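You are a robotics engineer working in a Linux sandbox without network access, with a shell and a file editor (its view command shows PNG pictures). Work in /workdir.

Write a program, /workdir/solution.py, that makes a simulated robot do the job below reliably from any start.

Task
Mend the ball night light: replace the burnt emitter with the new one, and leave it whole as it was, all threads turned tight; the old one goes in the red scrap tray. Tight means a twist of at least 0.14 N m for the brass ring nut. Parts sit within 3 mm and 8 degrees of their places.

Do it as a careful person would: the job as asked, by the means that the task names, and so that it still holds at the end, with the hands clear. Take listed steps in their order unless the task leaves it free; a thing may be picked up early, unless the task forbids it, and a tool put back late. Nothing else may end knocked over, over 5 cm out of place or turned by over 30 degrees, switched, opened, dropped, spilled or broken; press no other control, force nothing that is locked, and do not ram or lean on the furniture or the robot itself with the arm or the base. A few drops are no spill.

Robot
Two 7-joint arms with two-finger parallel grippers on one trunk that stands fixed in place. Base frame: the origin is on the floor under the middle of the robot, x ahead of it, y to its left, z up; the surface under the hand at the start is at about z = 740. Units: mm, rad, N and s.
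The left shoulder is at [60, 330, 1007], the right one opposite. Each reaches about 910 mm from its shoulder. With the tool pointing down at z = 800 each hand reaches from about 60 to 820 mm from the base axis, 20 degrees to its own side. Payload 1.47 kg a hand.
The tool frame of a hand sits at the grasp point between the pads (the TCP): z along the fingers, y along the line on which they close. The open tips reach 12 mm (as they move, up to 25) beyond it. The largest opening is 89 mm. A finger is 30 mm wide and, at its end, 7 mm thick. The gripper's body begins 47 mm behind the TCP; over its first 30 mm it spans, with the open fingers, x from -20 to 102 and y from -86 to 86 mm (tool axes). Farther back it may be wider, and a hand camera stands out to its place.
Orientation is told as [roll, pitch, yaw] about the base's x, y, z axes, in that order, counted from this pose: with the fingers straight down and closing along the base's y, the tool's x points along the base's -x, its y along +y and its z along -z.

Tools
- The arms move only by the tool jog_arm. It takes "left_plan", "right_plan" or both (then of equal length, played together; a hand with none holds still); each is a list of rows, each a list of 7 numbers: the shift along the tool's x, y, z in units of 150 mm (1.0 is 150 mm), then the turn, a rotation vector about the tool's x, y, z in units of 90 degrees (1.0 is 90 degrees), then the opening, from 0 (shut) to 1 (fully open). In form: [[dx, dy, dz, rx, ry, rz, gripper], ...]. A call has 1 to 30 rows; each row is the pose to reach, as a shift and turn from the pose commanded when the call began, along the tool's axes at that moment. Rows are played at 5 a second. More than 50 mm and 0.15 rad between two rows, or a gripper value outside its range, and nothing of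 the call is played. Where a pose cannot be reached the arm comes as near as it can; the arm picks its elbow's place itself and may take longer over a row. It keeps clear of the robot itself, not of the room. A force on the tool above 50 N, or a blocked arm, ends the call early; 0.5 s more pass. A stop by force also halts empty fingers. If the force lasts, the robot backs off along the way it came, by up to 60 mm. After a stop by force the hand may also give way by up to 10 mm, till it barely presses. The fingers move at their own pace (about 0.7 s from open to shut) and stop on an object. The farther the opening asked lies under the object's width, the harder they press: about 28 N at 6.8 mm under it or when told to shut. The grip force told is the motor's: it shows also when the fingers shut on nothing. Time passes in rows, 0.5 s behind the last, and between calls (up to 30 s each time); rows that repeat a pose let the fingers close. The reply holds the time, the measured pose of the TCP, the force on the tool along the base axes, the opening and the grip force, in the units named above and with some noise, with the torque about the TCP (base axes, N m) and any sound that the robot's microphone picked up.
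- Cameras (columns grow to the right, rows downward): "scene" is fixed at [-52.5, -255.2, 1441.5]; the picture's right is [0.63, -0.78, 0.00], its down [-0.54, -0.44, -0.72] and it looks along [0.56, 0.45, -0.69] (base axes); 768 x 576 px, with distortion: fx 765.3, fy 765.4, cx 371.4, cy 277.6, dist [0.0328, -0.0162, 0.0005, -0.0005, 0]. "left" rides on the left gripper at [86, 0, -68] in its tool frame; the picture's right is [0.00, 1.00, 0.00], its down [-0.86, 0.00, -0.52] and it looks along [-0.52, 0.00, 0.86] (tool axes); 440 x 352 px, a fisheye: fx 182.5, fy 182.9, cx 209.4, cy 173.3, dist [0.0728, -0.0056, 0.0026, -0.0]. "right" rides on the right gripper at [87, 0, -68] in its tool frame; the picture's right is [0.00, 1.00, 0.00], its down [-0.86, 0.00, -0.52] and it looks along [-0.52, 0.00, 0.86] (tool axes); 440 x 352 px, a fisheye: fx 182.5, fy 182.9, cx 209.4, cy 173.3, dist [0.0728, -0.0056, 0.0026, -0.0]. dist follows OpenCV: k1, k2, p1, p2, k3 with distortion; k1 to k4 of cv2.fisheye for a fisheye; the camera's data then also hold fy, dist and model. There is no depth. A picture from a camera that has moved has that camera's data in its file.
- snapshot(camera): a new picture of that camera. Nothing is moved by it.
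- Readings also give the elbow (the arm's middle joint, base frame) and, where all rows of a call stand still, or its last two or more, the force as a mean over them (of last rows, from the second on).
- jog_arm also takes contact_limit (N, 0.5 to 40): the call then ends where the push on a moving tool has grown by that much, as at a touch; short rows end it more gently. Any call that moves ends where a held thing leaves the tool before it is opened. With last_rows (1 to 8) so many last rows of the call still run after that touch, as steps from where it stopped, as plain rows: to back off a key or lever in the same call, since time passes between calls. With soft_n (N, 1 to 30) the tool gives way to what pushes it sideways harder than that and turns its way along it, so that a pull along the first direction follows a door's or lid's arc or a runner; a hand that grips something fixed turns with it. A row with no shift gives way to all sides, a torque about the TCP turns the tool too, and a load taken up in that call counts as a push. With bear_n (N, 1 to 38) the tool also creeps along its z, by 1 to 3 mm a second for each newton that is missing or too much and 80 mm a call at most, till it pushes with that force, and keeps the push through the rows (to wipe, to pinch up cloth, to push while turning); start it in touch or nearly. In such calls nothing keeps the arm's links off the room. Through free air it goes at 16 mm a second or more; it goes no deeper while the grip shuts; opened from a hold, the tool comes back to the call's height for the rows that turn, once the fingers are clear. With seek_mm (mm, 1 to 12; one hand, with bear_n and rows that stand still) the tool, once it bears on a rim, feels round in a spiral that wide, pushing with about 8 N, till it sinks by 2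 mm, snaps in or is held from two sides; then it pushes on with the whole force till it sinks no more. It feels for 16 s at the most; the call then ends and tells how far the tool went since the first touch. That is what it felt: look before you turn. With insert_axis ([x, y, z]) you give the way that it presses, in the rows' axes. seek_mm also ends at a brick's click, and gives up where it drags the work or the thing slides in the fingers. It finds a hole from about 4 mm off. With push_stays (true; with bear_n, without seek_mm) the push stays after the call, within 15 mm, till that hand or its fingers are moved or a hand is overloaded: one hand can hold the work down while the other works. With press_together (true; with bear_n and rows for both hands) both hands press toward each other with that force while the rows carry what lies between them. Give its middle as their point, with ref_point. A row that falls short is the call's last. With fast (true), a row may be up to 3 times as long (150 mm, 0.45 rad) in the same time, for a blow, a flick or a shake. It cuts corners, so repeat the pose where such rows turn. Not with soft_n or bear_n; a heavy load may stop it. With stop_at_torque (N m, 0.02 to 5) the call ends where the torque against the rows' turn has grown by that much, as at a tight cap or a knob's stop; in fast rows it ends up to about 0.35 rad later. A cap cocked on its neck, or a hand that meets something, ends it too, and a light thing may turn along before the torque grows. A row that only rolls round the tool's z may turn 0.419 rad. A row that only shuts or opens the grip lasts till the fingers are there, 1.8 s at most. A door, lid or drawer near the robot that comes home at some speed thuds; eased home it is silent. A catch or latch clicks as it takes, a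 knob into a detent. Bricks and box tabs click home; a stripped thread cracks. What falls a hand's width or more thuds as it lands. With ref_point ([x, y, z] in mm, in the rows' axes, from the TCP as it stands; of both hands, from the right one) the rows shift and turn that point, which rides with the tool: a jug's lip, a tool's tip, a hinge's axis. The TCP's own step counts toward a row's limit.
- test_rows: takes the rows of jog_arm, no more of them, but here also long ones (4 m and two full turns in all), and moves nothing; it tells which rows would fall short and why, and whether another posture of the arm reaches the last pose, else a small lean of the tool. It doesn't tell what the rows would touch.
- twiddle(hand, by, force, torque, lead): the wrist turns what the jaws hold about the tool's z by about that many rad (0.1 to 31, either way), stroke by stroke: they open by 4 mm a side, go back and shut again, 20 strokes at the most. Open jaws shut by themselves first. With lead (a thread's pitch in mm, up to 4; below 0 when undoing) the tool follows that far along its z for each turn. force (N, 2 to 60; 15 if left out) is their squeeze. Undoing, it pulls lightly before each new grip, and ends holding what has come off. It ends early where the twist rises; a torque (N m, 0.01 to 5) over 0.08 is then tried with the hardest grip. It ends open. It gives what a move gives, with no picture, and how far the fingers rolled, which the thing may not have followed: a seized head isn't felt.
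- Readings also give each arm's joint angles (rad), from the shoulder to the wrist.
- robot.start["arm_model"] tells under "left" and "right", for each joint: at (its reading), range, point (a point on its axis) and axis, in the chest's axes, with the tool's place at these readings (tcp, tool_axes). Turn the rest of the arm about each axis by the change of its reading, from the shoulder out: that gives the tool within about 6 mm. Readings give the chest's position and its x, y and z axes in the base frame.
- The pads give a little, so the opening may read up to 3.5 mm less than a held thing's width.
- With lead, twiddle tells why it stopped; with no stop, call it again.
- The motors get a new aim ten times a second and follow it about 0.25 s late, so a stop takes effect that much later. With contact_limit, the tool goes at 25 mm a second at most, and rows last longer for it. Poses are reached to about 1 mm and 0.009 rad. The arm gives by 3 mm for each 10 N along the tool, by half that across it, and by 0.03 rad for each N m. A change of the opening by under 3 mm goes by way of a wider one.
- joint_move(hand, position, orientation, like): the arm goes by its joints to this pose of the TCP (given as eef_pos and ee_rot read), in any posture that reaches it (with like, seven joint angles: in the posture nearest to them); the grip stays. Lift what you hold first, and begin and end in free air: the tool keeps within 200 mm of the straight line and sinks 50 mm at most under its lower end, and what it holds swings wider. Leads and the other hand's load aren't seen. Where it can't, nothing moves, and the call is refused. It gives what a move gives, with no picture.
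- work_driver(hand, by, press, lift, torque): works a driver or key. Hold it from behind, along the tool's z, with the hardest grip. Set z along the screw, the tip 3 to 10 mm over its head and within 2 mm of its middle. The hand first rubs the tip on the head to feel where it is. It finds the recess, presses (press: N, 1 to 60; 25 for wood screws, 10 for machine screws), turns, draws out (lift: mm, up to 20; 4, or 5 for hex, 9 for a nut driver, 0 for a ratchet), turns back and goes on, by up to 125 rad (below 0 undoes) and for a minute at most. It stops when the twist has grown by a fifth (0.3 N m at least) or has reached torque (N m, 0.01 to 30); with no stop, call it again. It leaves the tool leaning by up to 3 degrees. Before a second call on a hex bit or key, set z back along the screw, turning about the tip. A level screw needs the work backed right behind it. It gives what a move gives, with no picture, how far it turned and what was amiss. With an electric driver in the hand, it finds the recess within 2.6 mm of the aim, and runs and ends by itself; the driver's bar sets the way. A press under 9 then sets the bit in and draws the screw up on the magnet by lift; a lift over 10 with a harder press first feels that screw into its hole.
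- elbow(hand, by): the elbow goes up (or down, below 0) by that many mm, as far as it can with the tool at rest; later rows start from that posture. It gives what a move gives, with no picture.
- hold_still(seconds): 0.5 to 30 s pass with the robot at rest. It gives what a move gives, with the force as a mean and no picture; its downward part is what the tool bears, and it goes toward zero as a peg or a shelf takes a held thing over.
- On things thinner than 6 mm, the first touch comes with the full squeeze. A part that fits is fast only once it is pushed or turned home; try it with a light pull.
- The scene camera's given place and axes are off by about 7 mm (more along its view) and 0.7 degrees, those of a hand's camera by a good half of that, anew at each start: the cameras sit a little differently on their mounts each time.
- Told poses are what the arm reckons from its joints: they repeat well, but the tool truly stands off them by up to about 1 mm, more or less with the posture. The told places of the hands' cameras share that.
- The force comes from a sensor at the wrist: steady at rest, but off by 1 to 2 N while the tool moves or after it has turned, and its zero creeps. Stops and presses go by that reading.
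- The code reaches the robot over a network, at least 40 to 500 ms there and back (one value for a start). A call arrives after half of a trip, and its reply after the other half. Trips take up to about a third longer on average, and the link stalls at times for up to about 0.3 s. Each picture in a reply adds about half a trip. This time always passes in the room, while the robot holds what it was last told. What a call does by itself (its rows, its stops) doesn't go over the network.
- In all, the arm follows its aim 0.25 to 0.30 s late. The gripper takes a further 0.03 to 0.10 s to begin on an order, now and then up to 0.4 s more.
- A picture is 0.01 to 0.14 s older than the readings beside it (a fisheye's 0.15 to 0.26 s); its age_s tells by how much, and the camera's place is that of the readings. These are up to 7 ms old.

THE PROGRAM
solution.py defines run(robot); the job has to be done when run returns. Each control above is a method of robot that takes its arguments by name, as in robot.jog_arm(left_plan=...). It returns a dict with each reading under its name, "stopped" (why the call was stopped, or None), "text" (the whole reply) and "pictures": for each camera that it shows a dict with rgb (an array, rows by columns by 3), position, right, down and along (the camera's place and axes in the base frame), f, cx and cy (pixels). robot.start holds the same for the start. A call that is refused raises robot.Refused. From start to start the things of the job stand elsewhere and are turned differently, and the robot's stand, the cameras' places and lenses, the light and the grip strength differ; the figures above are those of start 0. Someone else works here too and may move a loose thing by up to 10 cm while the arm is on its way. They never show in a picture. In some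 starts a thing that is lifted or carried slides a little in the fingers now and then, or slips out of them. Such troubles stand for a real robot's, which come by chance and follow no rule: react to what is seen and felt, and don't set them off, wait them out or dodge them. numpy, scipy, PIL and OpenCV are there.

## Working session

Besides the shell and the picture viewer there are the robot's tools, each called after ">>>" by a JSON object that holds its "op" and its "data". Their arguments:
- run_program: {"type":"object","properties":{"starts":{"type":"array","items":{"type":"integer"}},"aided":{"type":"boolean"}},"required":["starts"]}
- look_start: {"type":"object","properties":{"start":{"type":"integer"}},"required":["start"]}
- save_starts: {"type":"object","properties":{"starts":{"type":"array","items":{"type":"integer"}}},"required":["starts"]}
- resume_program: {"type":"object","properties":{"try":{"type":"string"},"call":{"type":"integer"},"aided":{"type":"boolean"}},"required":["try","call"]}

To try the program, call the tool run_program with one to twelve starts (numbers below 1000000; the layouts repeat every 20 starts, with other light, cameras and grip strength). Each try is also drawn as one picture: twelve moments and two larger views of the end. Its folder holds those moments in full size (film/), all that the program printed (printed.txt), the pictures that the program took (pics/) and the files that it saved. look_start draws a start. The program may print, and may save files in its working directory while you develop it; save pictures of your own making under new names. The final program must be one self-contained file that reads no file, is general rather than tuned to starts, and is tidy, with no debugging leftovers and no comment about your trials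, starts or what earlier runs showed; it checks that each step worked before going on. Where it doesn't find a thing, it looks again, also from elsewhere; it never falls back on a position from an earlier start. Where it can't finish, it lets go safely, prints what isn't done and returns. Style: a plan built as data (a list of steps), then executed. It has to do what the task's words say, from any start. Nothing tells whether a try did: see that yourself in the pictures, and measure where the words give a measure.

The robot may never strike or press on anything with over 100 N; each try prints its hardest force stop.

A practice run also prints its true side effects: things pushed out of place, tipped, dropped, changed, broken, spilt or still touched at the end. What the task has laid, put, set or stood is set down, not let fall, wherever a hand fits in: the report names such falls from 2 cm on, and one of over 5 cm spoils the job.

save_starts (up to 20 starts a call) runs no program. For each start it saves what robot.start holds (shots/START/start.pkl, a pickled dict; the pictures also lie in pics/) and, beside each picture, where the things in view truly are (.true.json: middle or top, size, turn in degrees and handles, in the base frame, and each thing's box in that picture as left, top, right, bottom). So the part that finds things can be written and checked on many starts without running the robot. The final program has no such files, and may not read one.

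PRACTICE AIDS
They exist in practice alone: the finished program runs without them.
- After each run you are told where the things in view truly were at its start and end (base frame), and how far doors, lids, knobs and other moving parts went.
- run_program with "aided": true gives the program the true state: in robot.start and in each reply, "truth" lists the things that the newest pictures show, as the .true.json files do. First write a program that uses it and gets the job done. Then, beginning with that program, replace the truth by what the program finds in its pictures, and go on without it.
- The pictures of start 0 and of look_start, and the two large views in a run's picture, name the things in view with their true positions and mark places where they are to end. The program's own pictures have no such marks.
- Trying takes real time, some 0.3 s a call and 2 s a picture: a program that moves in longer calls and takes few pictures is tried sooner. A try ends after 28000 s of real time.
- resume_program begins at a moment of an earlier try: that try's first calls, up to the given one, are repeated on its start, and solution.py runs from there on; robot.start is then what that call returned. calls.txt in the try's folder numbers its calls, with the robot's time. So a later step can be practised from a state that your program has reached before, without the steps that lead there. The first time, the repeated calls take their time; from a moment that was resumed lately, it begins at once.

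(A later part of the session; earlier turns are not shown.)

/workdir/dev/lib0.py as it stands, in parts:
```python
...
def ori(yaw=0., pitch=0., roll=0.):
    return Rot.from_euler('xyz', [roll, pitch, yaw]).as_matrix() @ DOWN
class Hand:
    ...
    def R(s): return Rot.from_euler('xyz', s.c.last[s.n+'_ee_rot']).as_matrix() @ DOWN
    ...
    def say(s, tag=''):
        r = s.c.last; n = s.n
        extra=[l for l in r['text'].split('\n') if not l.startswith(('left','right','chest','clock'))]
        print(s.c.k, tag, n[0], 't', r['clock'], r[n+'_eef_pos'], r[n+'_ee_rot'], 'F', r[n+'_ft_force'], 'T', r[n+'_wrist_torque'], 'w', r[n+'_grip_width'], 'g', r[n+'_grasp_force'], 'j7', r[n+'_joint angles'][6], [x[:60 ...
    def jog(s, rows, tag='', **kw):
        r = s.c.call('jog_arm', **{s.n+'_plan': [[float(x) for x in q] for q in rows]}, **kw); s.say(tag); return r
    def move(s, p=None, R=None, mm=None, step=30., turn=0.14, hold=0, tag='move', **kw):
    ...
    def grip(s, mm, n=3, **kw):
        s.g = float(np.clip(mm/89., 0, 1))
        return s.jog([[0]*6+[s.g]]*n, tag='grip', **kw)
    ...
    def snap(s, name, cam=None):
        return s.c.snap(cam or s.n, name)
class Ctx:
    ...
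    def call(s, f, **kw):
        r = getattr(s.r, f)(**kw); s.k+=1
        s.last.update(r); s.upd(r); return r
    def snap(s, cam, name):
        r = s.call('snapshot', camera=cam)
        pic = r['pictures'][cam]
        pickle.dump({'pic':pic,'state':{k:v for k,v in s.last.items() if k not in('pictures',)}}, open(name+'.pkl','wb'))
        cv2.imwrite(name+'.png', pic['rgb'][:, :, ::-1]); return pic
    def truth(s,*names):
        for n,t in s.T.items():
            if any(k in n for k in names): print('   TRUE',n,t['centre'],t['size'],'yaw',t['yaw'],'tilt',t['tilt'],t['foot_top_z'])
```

```bash
cd /workdir; grep -E "TRUE|still|stopped|heard" runs/013_start0/printed.txt | cut -c1-190 | head -16
```

```text
4 move r t 390.2 [382.9, 84.0, 820.6] [0.002, 0.002, -0.7] F [0.0, -0.1, 0.5] T [0.01, 0.0, -0.01] w 11.9 g 0.1 j7 -1.761 ['stopped in row 6 (right hand): the force on the tool changed']
5 still r t 393.1 [383.8, 85.3, 819.9] [0.009, 0.004, -0.694] F [-2.2, -2.3, 13.7] T [-0.07, 0.13, -0.01] w 11.6 g 2.6 j7 -1.773 
6 move r t 394.3 [382.5, 84.3, 837.1] [0.005, 0.0, -0.693] F [0.1, 0.1, 0.4] T [0.01, 0.0, -0.02] w 11.6 g 0.2 j7 -1.754 ['stopped in row 1 (right hand): the held thing left the tool;']
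   TRUE new emitter [383.0, 84.0, 793.0] [24.0, 24.0, 15.0] yaw 49.0 tilt 0 [786.0, 800.0]
   TRUE frosted lens [381.0, 84.0, 810.0] [22.0, 22.0, 12.0] yaw -41.0 tilt 2 [804.0, 817.0]
16 move r t 408.7 [382.7, 83.6, 822.7] [0.0, 0.002, 0.002] F [0.2, -0.1, 0.5] T [0.04, 0.0, -0.01] w 22.1 g 16.3 j7 -2.449 ['stopped in row 11 (right hand): the force on the tool change']
   TRUE frosted lens [382.0, 84.0, 802.0] [22.0, 22.0, 12.0] yaw -41.0 tilt 1 [795.0, 808.0]
18 still r t 411.4 [383.4, 84.3, 822.5] [0.002, 0.003, 0.002] F [-1.8, -1.6, 6.0] T [-0.07, 0.0, 0.0] w 22.1 g 16.5 j7 -2.452 
   TRUE frosted lens [382.0, 85.0, 802.0] [22.0, 22.0, 12.0] yaw -41.0 tilt 1 [795.0, 808.0]
   TRUE frosted lens [382.0, 84.0, 802.0] [22.0, 22.0, 12.0] yaw -41.0 tilt 0 [795.0, 808.0]
   TRUE new emitter [383.0, 84.0, 793.0] [24.0, 24.0, 15.0] yaw 49.0 tilt 0 [786.0, 801.0]
   TRUE silver reflector [383.0, 84.0, 829.0] [39.0, 39.0, 38.0] yaw -41.0 tilt 0 [810.0, 848.0]
31 move r t 433.0 [382.6, 83.6, 815.1] [0.0, -0.001, 0.007] F [0.3, 0.2, 0.0] T [-0.01, 0.06, 0.0] w 31.3 g 16.2 j7 -2.506 ['stopped in row 19 (right hand): the force on the tool change']
   TRUE silver reflector [382.0, 84.0, 803.0] [39.0, 39.0, 38.0] yaw -41.0 tilt 0 [784.0, 822.0]
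33 still r t 435.8 [383.2, 84.2, 815.2] [0.002, -0.001, 0.007] F [-0.9, -1.9, 7.1] T [-0.04, 0.09, 0.03] w 31.3 g 15.8 j7 -2.508 
   TRUE silver reflector [383.0, 84.0, 803.0] [39.0, 39.0, 38.0] yaw -42.0 tilt 0 [784.0, 822.0]
```

```bash
cd /workdir
cat > dev/e13.py <<'EOF'
def run(robot):
    c=Ctx(robot); L,R=c.L,c.Rr
    f=np.array([382.9,83.7])
    def still(n=8,**kw): R.jog([[0,0,0,0,0,0,R.g]]*n,tag='still',**kw)
    for k in range(3):
        r=c.call('twiddle',hand='right',by=[6.28,20,10][k],force=15,lead=1.5,torque=0.22); R.say('tw'); print(r['stopped'])
        R.snap('t%d'%k); c.truth('nut','foot')
        if r['stopped']: break
EOF
cat dev/lib0.py dev/e13.py > solution.py
```

```text
(no output)
```

>>> {"op": "resume_program", "data": {"try": "013_start0", "call": 303, "aided": true}}

```text
start 0: the program ran to its end; ended at 540 s after 4 calls; force stops 0; side effects: none; picture: runs/014_start0/film.png
truly, at the start (base frame, mm): night light foot middle [383.0, 83.0, 770.0], turned -41.0 degrees; silver reflector middle [383.0, 83.0, 803.0], turned -41.0 degrees; new emitter middle [337.0, -101.0, 755.0], turned 61.0 degrees; brass ring nut middle [383.0, 83.0, 783.0], turned -41.0 degrees; night light ball middle [383.0, 83.0, 834.0], turned -41.0 degrees; red scrap tray top [481.0, -59.0, 752.0], turned 5.0 degrees; red scrap tray middle [481.0, -59.0, 759.0], turned 5.0 degrees; green project board middle [425.0, 12.0, 748.0], turned -87.0 degrees; night light leaflet middle [716.0, 41.0, 873.0], turned -99.0 degrees
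truly, at the end (base frame, mm): night light foot middle [383.0, 84.0, 770.0], turned -52.0 degrees; silver reflector middle [384.0, 84.0, 803.0], turned -53.0 degrees; new emitter middle [383.0, 84.0, 793.0], turned 38.0 degrees; brass ring nut middle [383.0, 84.0, 783.0], turned 49.0 degrees; night light ball middle [465.0, 184.0, 768.0], turned -40.0 degrees; burnt emitter middle [484.0, -58.0, 759.0], turned -126.0 degrees; red scrap tray top [484.0, -59.0, 752.0], turned 4.0 degrees; green project board middle [425.0, 12.0, 748.0], turned -87.0 degrees; red scrap tray middle [484.0, -59.0, 759.0], turned 4.0 degrees; night light leaflet middle [716.0, 41.0, 873.0], turned -99.0 degrees
1 tw r t 481.7 [382.5, 84.1, 804.3] [-0.001, -0.004, 3.138] F [1.6, -0.8, -1.0] T [0.12, 0.25, 0.01] w 65.6 g 0.1 j7 0.457 ['fingers rolled: 6.283', 'strokes: 3']
None
   TRUE night light foot [383.0, 84.0, 770.0] [100.0, 100.0, 44.0] yaw -41.0 tilt 0 [748.0, 792.0]
   TRUE brass ring nut [383.0, 84.0, 786.0] [52.0, 52.0, 16.0] yaw 62.0 tilt 0 [778.0, 794.0]
3 tw r t 539.9 [382.2, 83.6, 803.4] [-0.003, 0.0, -2.53] F [1.4, -0.8, -0.8] T [0.14, 0.2, 0.0] w 66.0 g 0.1 j7 -0.26 ['fingers rolled: 12.339', 'strokes: 7', 'stopped: the twist at the wrist rose to the torque asked for']
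the twist at the wrist rose to the torque asked for
   TRUE night light foot [383.0, 84.0, 770.0] [100.0, 100.0, 44.0] yaw -52.0 tilt 0 [748.0, 792.0]
   TRUE brass ring nut [383.0, 84.0, 783.0] [52.0, 52.0, 16.0] yaw 49.0 tilt 0 [775.0, 791.0]
```

```bash
cd /workdir
cat > dev/e14.py <<'EOF'
def run(robot):
    c=Ctx(robot); L,R=c.L,c.Rr
    f=np.array([382.9,83.7])
    R.say=lambda tag='': print(tag,np.round(np.degrees(c.last['right_ee_rot'][2]),1),c.last['right_ft_force'],c.last['right_wrist_torque'][2],c.last['right_grip_width'],(c.last['stopped'] or '')[:50], c.last['text'].count('heard') or '')
    def turn(a,n=3,h=3,**kw): R.jog([[0,0,0,0,0,a*min(i,n)/n/(np.pi/2),R.g] for i in range(1,n+h+1)],tag='turn',**kw)
    R.move([*f,800.5],ori(-2.53)); R.grip(56); R.grip(45)
    for i in range(6): turn(0.025)
    R.snap('a'); c.truth('nut','foot')
    for i in range(14): turn(-0.08)
    R.snap('a'); c.truth('nut','foot')
    for i in range(14): turn(0.07)
    R.snap('a'); c.truth('nut','foot')
EOF
cat dev/lib0.py dev/e14.py > solution.py
```

```text
(no output)
```

>>> {"op": "resume_program", "data": {"try": "014_start0", "call": 307, "aided": true}}

```text
start 0: the program ran to its end; ended at 613 s after 40 calls; force stops 0; side effects: night ring is still touched; picture: runs/015_start0/film.png
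truly, at the start (base frame, mm): night light foot middle [383.0, 83.0, 770.0], turned -41.0 degrees; silver reflector middle [383.0, 83.0, 803.0], turned -41.0 degrees; new emitter middle [337.0, -101.0, 755.0], turned 61.0 degrees; brass ring nut middle [383.0, 83.0, 783.0], turned -41.0 degrees; night light ball middle [383.0, 83.0, 834.0], turned -41.0 degrees; red scrap tray top [481.0, -59.0, 752.0], turned 5.0 degrees; red scrap tray middle [481.0, -59.0, 759.0], turned 5.0 degrees; green project board middle [425.0, 12.0, 748.0], turned -87.0 degrees; night light leaflet middle [716.0, 41.0, 873.0], turned -99.0 degrees
truly, at the end (base frame, mm): night light foot middle [383.0, 84.0, 770.0], turned -58.0 degrees; silver reflector middle [383.0, 84.0, 803.0], turned -59.0 degrees; brass ring nut middle [383.0, 84.0, 783.0], turned 50.0 degrees; night light ball middle [465.0, 184.0, 768.0], turned -40.0 degrees; burnt emitter middle [484.0, -58.0, 759.0], turned -126.0 degrees; red scrap tray top [484.0, -59.0, 752.0], turned 4.0 degrees; green project board middle [425.0, 12.0, 748.0], turned -87.0 degrees; red scrap tray middle [484.0, -59.0, 759.0], turned 4.0 degrees; night light leaflet middle [716.0, 41.0, 873.0], turned -99.0 degrees
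move -145.0 [0.9, -0.6, -0.6] 0.01 66.0  
grip -145.0 [1.0, -0.8, -0.7] 0.01 56.1  
grip -145.0 [0.9, -0.6, -0.6] 0.0 50.3  
turn -145.7 [1.4, -0.7, -0.4] 0.22 50.3  
turn -146.9 [1.9, -0.9, -0.5] 0.33 50.3  
turn -148.5 [1.3, -0.8, -0.4] 0.32 50.3  
turn -150.1 [1.8, -1.0, -0.5] 0.3 50.3  
turn -151.5 [1.5, -1.5, -0.3] 0.3 50.3  
turn -152.8 [1.4, -1.3, -0.4] 0.28 50.3  
   TRUE night light foot [383.0, 84.0, 770.0] [100.0, 100.0, 44.0] yaw -58.0 tilt 0 [748.0, 792.0]
   TRUE brass ring nut [383.0, 84.0, 783.0] [52.0, 52.0, 16.0] yaw 43.0 tilt 0 [775.0, 791.0]
turn -149.4 [1.1, -0.9, -0.6] -0.24 50.3  
turn -144.4 [0.7, -0.7, -0.6] -0.19 50.0  
turn -140.2 [1.2, -0.6, -0.5] -0.17 50.0  
turn -135.5 [1.3, -1.0, -0.8] -0.12 50.0  
turn -130.8 [1.3, -0.5, -0.5] -0.05 50.0  
turn -126.1 [1.5, -0.7, -0.5] -0.03 50.0  
turn -121.4 [1.2, -1.1, -0.7] 0.02 50.0  
turn -116.9 [1.4, -0.4, -0.5] -0.01 50.0  
turn -112.4 [1.2, -0.6, -0.2] -0.01 50.0  
turn -107.8 [1.3, -0.2, -0.6] 0.01 50.0  
turn -103.2 [1.4, -0.3, -0.4] -0.01 50.0  
turn -98.7 [1.6, -0.9, -0.3] -0.02 50.0  
turn -94.0 [0.7, -0.1, -0.5] -0.01 50.0  
turn -89.2 [2.5, -2.6, -0.9] 0.03 50.0  
   TRUE night light foot [383.0, 84.0, 770.0] [100.0, 100.0, 44.0] yaw -58.0 tilt 0 [748.0, 792.0]
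   TRUE brass ring nut [383.0, 84.0, 783.0] [52.0, 52.0, 16.0] yaw 106.0 tilt 0 [775.0, 791.0]
turn -93.3 [1.2, -0.8, -0.4] 0.04 50.0  
turn -97.1 [0.9, -0.8, -1.0] 0.01 50.0  
turn -101.1 [0.8, -0.2, -0.7] 0.03 50.0  
turn -105.2 [0.8, -0.7, -0.7] 0.02 50.0  
turn -109.1 [0.6, -0.6, -0.6] 0.03 50.0  
turn -113.2 [1.0, -0.5, -0.9] 0.02 50.0  
turn -117.3 [0.8, -0.7, -0.8] 0.05 50.0  
turn -121.2 [0.9, -0.8, -0.9] 0.01 50.0  
turn -125.4 [1.0, -0.6, -0.5] 0.04 50.0  
turn -129.1 [0.9, -0.6, -0.8] 0.08 50.0  
turn -133.0 [1.2, -1.1, -0.5] 0.11 50.0  
turn -137.0 [1.4, -1.0, -0.7] 0.16 50.3  
turn -141.0 [1.1, -0.9, -0.5] 0.19 50.3  
turn -145.0 [1.3, -1.1, -0.6] 0.23 50.3  
   TRUE night light foot [383.0, 84.0, 770.0] [100.0, 100.0, 44.0] yaw -58.0 tilt 0 [748.0, 792.0]
   TRUE brass ring nut [383.0, 84.0, 783.0] [52.0, 52.0, 16.0] yaw 50.0 tilt 0 [775.0, 791.0]
```

```bash
cd /workdir
cat > dev/e20.py <<'EOF'
class Arm2(Hand):
    def init(s):
        s.side=1 if s.n=='left' else -1; s.sh=np.array([60,330*s.side]); s.cp=s.p; s.cR=s.R
        want=s.az(s.p)+s.side*(s.c.last[s.n+'_joint angles'][6]+np.pi); y=s.c.last[s.n+'_ee_rot'][2]
        s.yaw=y+2*np.pi*round((want-y)/2/np.pi); return s
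    def az(s,p): return np.arctan2(p[1]-s.sh[1],p[0]-s.sh[0])
    def y(s,p,psi): return s.az(p)+s.side*psi
    def go(s,p,yaw=None,mm=None,step=40,hold=0,tag='go',**kw):
        if mm is not None: s.g=mm/89
        yaw=s.yaw if yaw is None else yaw; p=np.array(p,float); d=np.linalg.norm(p-s.cp)
        n=max(1,int(np.ceil(max(d/step,abs(yaw-s.yaw)/(0.14 if d>1e-6 else 0.4)))))
        way=[(s.cp+(p-s.cp)*i/n,s.yaw+(yaw-s.yaw)*i/n) for i in range(1,n+1)]; way+=way[-1:]*hold
        for k in range(0,len(way),30):
            w=way[k:k+30]
            r=s.jog([[*(s.cR.T@(q-s.cp)/150),*(Rot.from_matrix(s.cR.T@ori(a)).as_rotvec()/(np.pi/2)),s.g] for q,a in w],tag=tag,**kw)
            s.cp,s.yaw=w[-1]; s.cR=ori(s.yaw)
            if r['stopped']: s.cp=np.array([*s.cp[:2],s.p[2]]) if 'contact_limit' in kw else s.p; break
        print('     err',np.round(s.p-s.cp,1),'elbow',s.c.last[s.n+'_elbow'],'psi-j7',round(s.side*(s.yaw-s.az(s.cp))-np.pi-s.c.last[s.n+'_joint angles'][6],2))
        if np.linalg.norm(s.p-s.cp)>3: print(r['text'][-600:])
        return r
def run(robot):
    c=Ctx(robot); L=Arm2(c,'left').init(); R=Arm2(c,'right').init()
    f=np.array(c.T['night light foot']['centre'][:2]); E=c.T['new emitter']; e=np.array(E['centre'][:2]); ez=max(740,E['foot_top_z'][0]); b=np.array(c.T['green project board']['centre'][:2])
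    R.go([330,-340,1220],-0.6)
    p=[min(b[0],560),b[1]-70,960]; L.go(p,L.y(p,0.9)); L.snap('s0')
    L.go([*f,900],L.y(f,0.7),hold=1); L.snap('c0')
    L.go([*f,850],hold=1); L.snap('c1')
    for i,psi in enumerate([2.2,3.7,5.2]): L.go(L.cp,L.y(f,psi),hold=1); L.snap('c%d'%(i+2))
    L.go(L.cp,L.y(f,1.3))
    L.go([*f,840],mm=56,hold=2); L.snap('c5')
    L.grip(34,n=1); L.snap('b0')
    L.go([*f,860],step=4,hold=1); L.snap('b1'); c.truth('ball')
    q=f+[-25,105]
    L.go([*q,860]); L.go([*q,782],hold=1); L.snap('b2'); c.truth('ball')
    L.go([*q,770],step=1.5,contact_limit=2); L.grip(56,n=1); L.go([*q,840],hold=1); L.snap('b3'); c.truth('ball')
    L.go([*q,865]); L.go([*e,865],L.y(e,1.3),mm=40); L.go([*e,ez+65],hold=1); L.snap('e0'); c.truth('new')
    if E['tilt']<5:
        e=np.array(c.T['new emitter']['centre'][:2]); L.go([*e,ez+65])
        L.go([*e,ez+28],hold=1,step=12); L.snap('e1'); L.grip(18,n=1); L.snap('e2'); L.go([*e,865],hold=1); L.snap('e3'); c.truth('new')
        q=f+[-25,180]
        L.go([*q,865],L.y(q,1.3)); L.go([*q,783],hold=1); L.snap('e4'); c.truth('new')
        L.go([*q,772],step=1.5,contact_limit=2); L.grip(40,n=1); L.go([*q,840],hold=1); L.snap('e5'); c.truth('new','ball')
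EOF
cat dev/lib0.py dev/e20.py > solution.py
```

```text
(no output)
```

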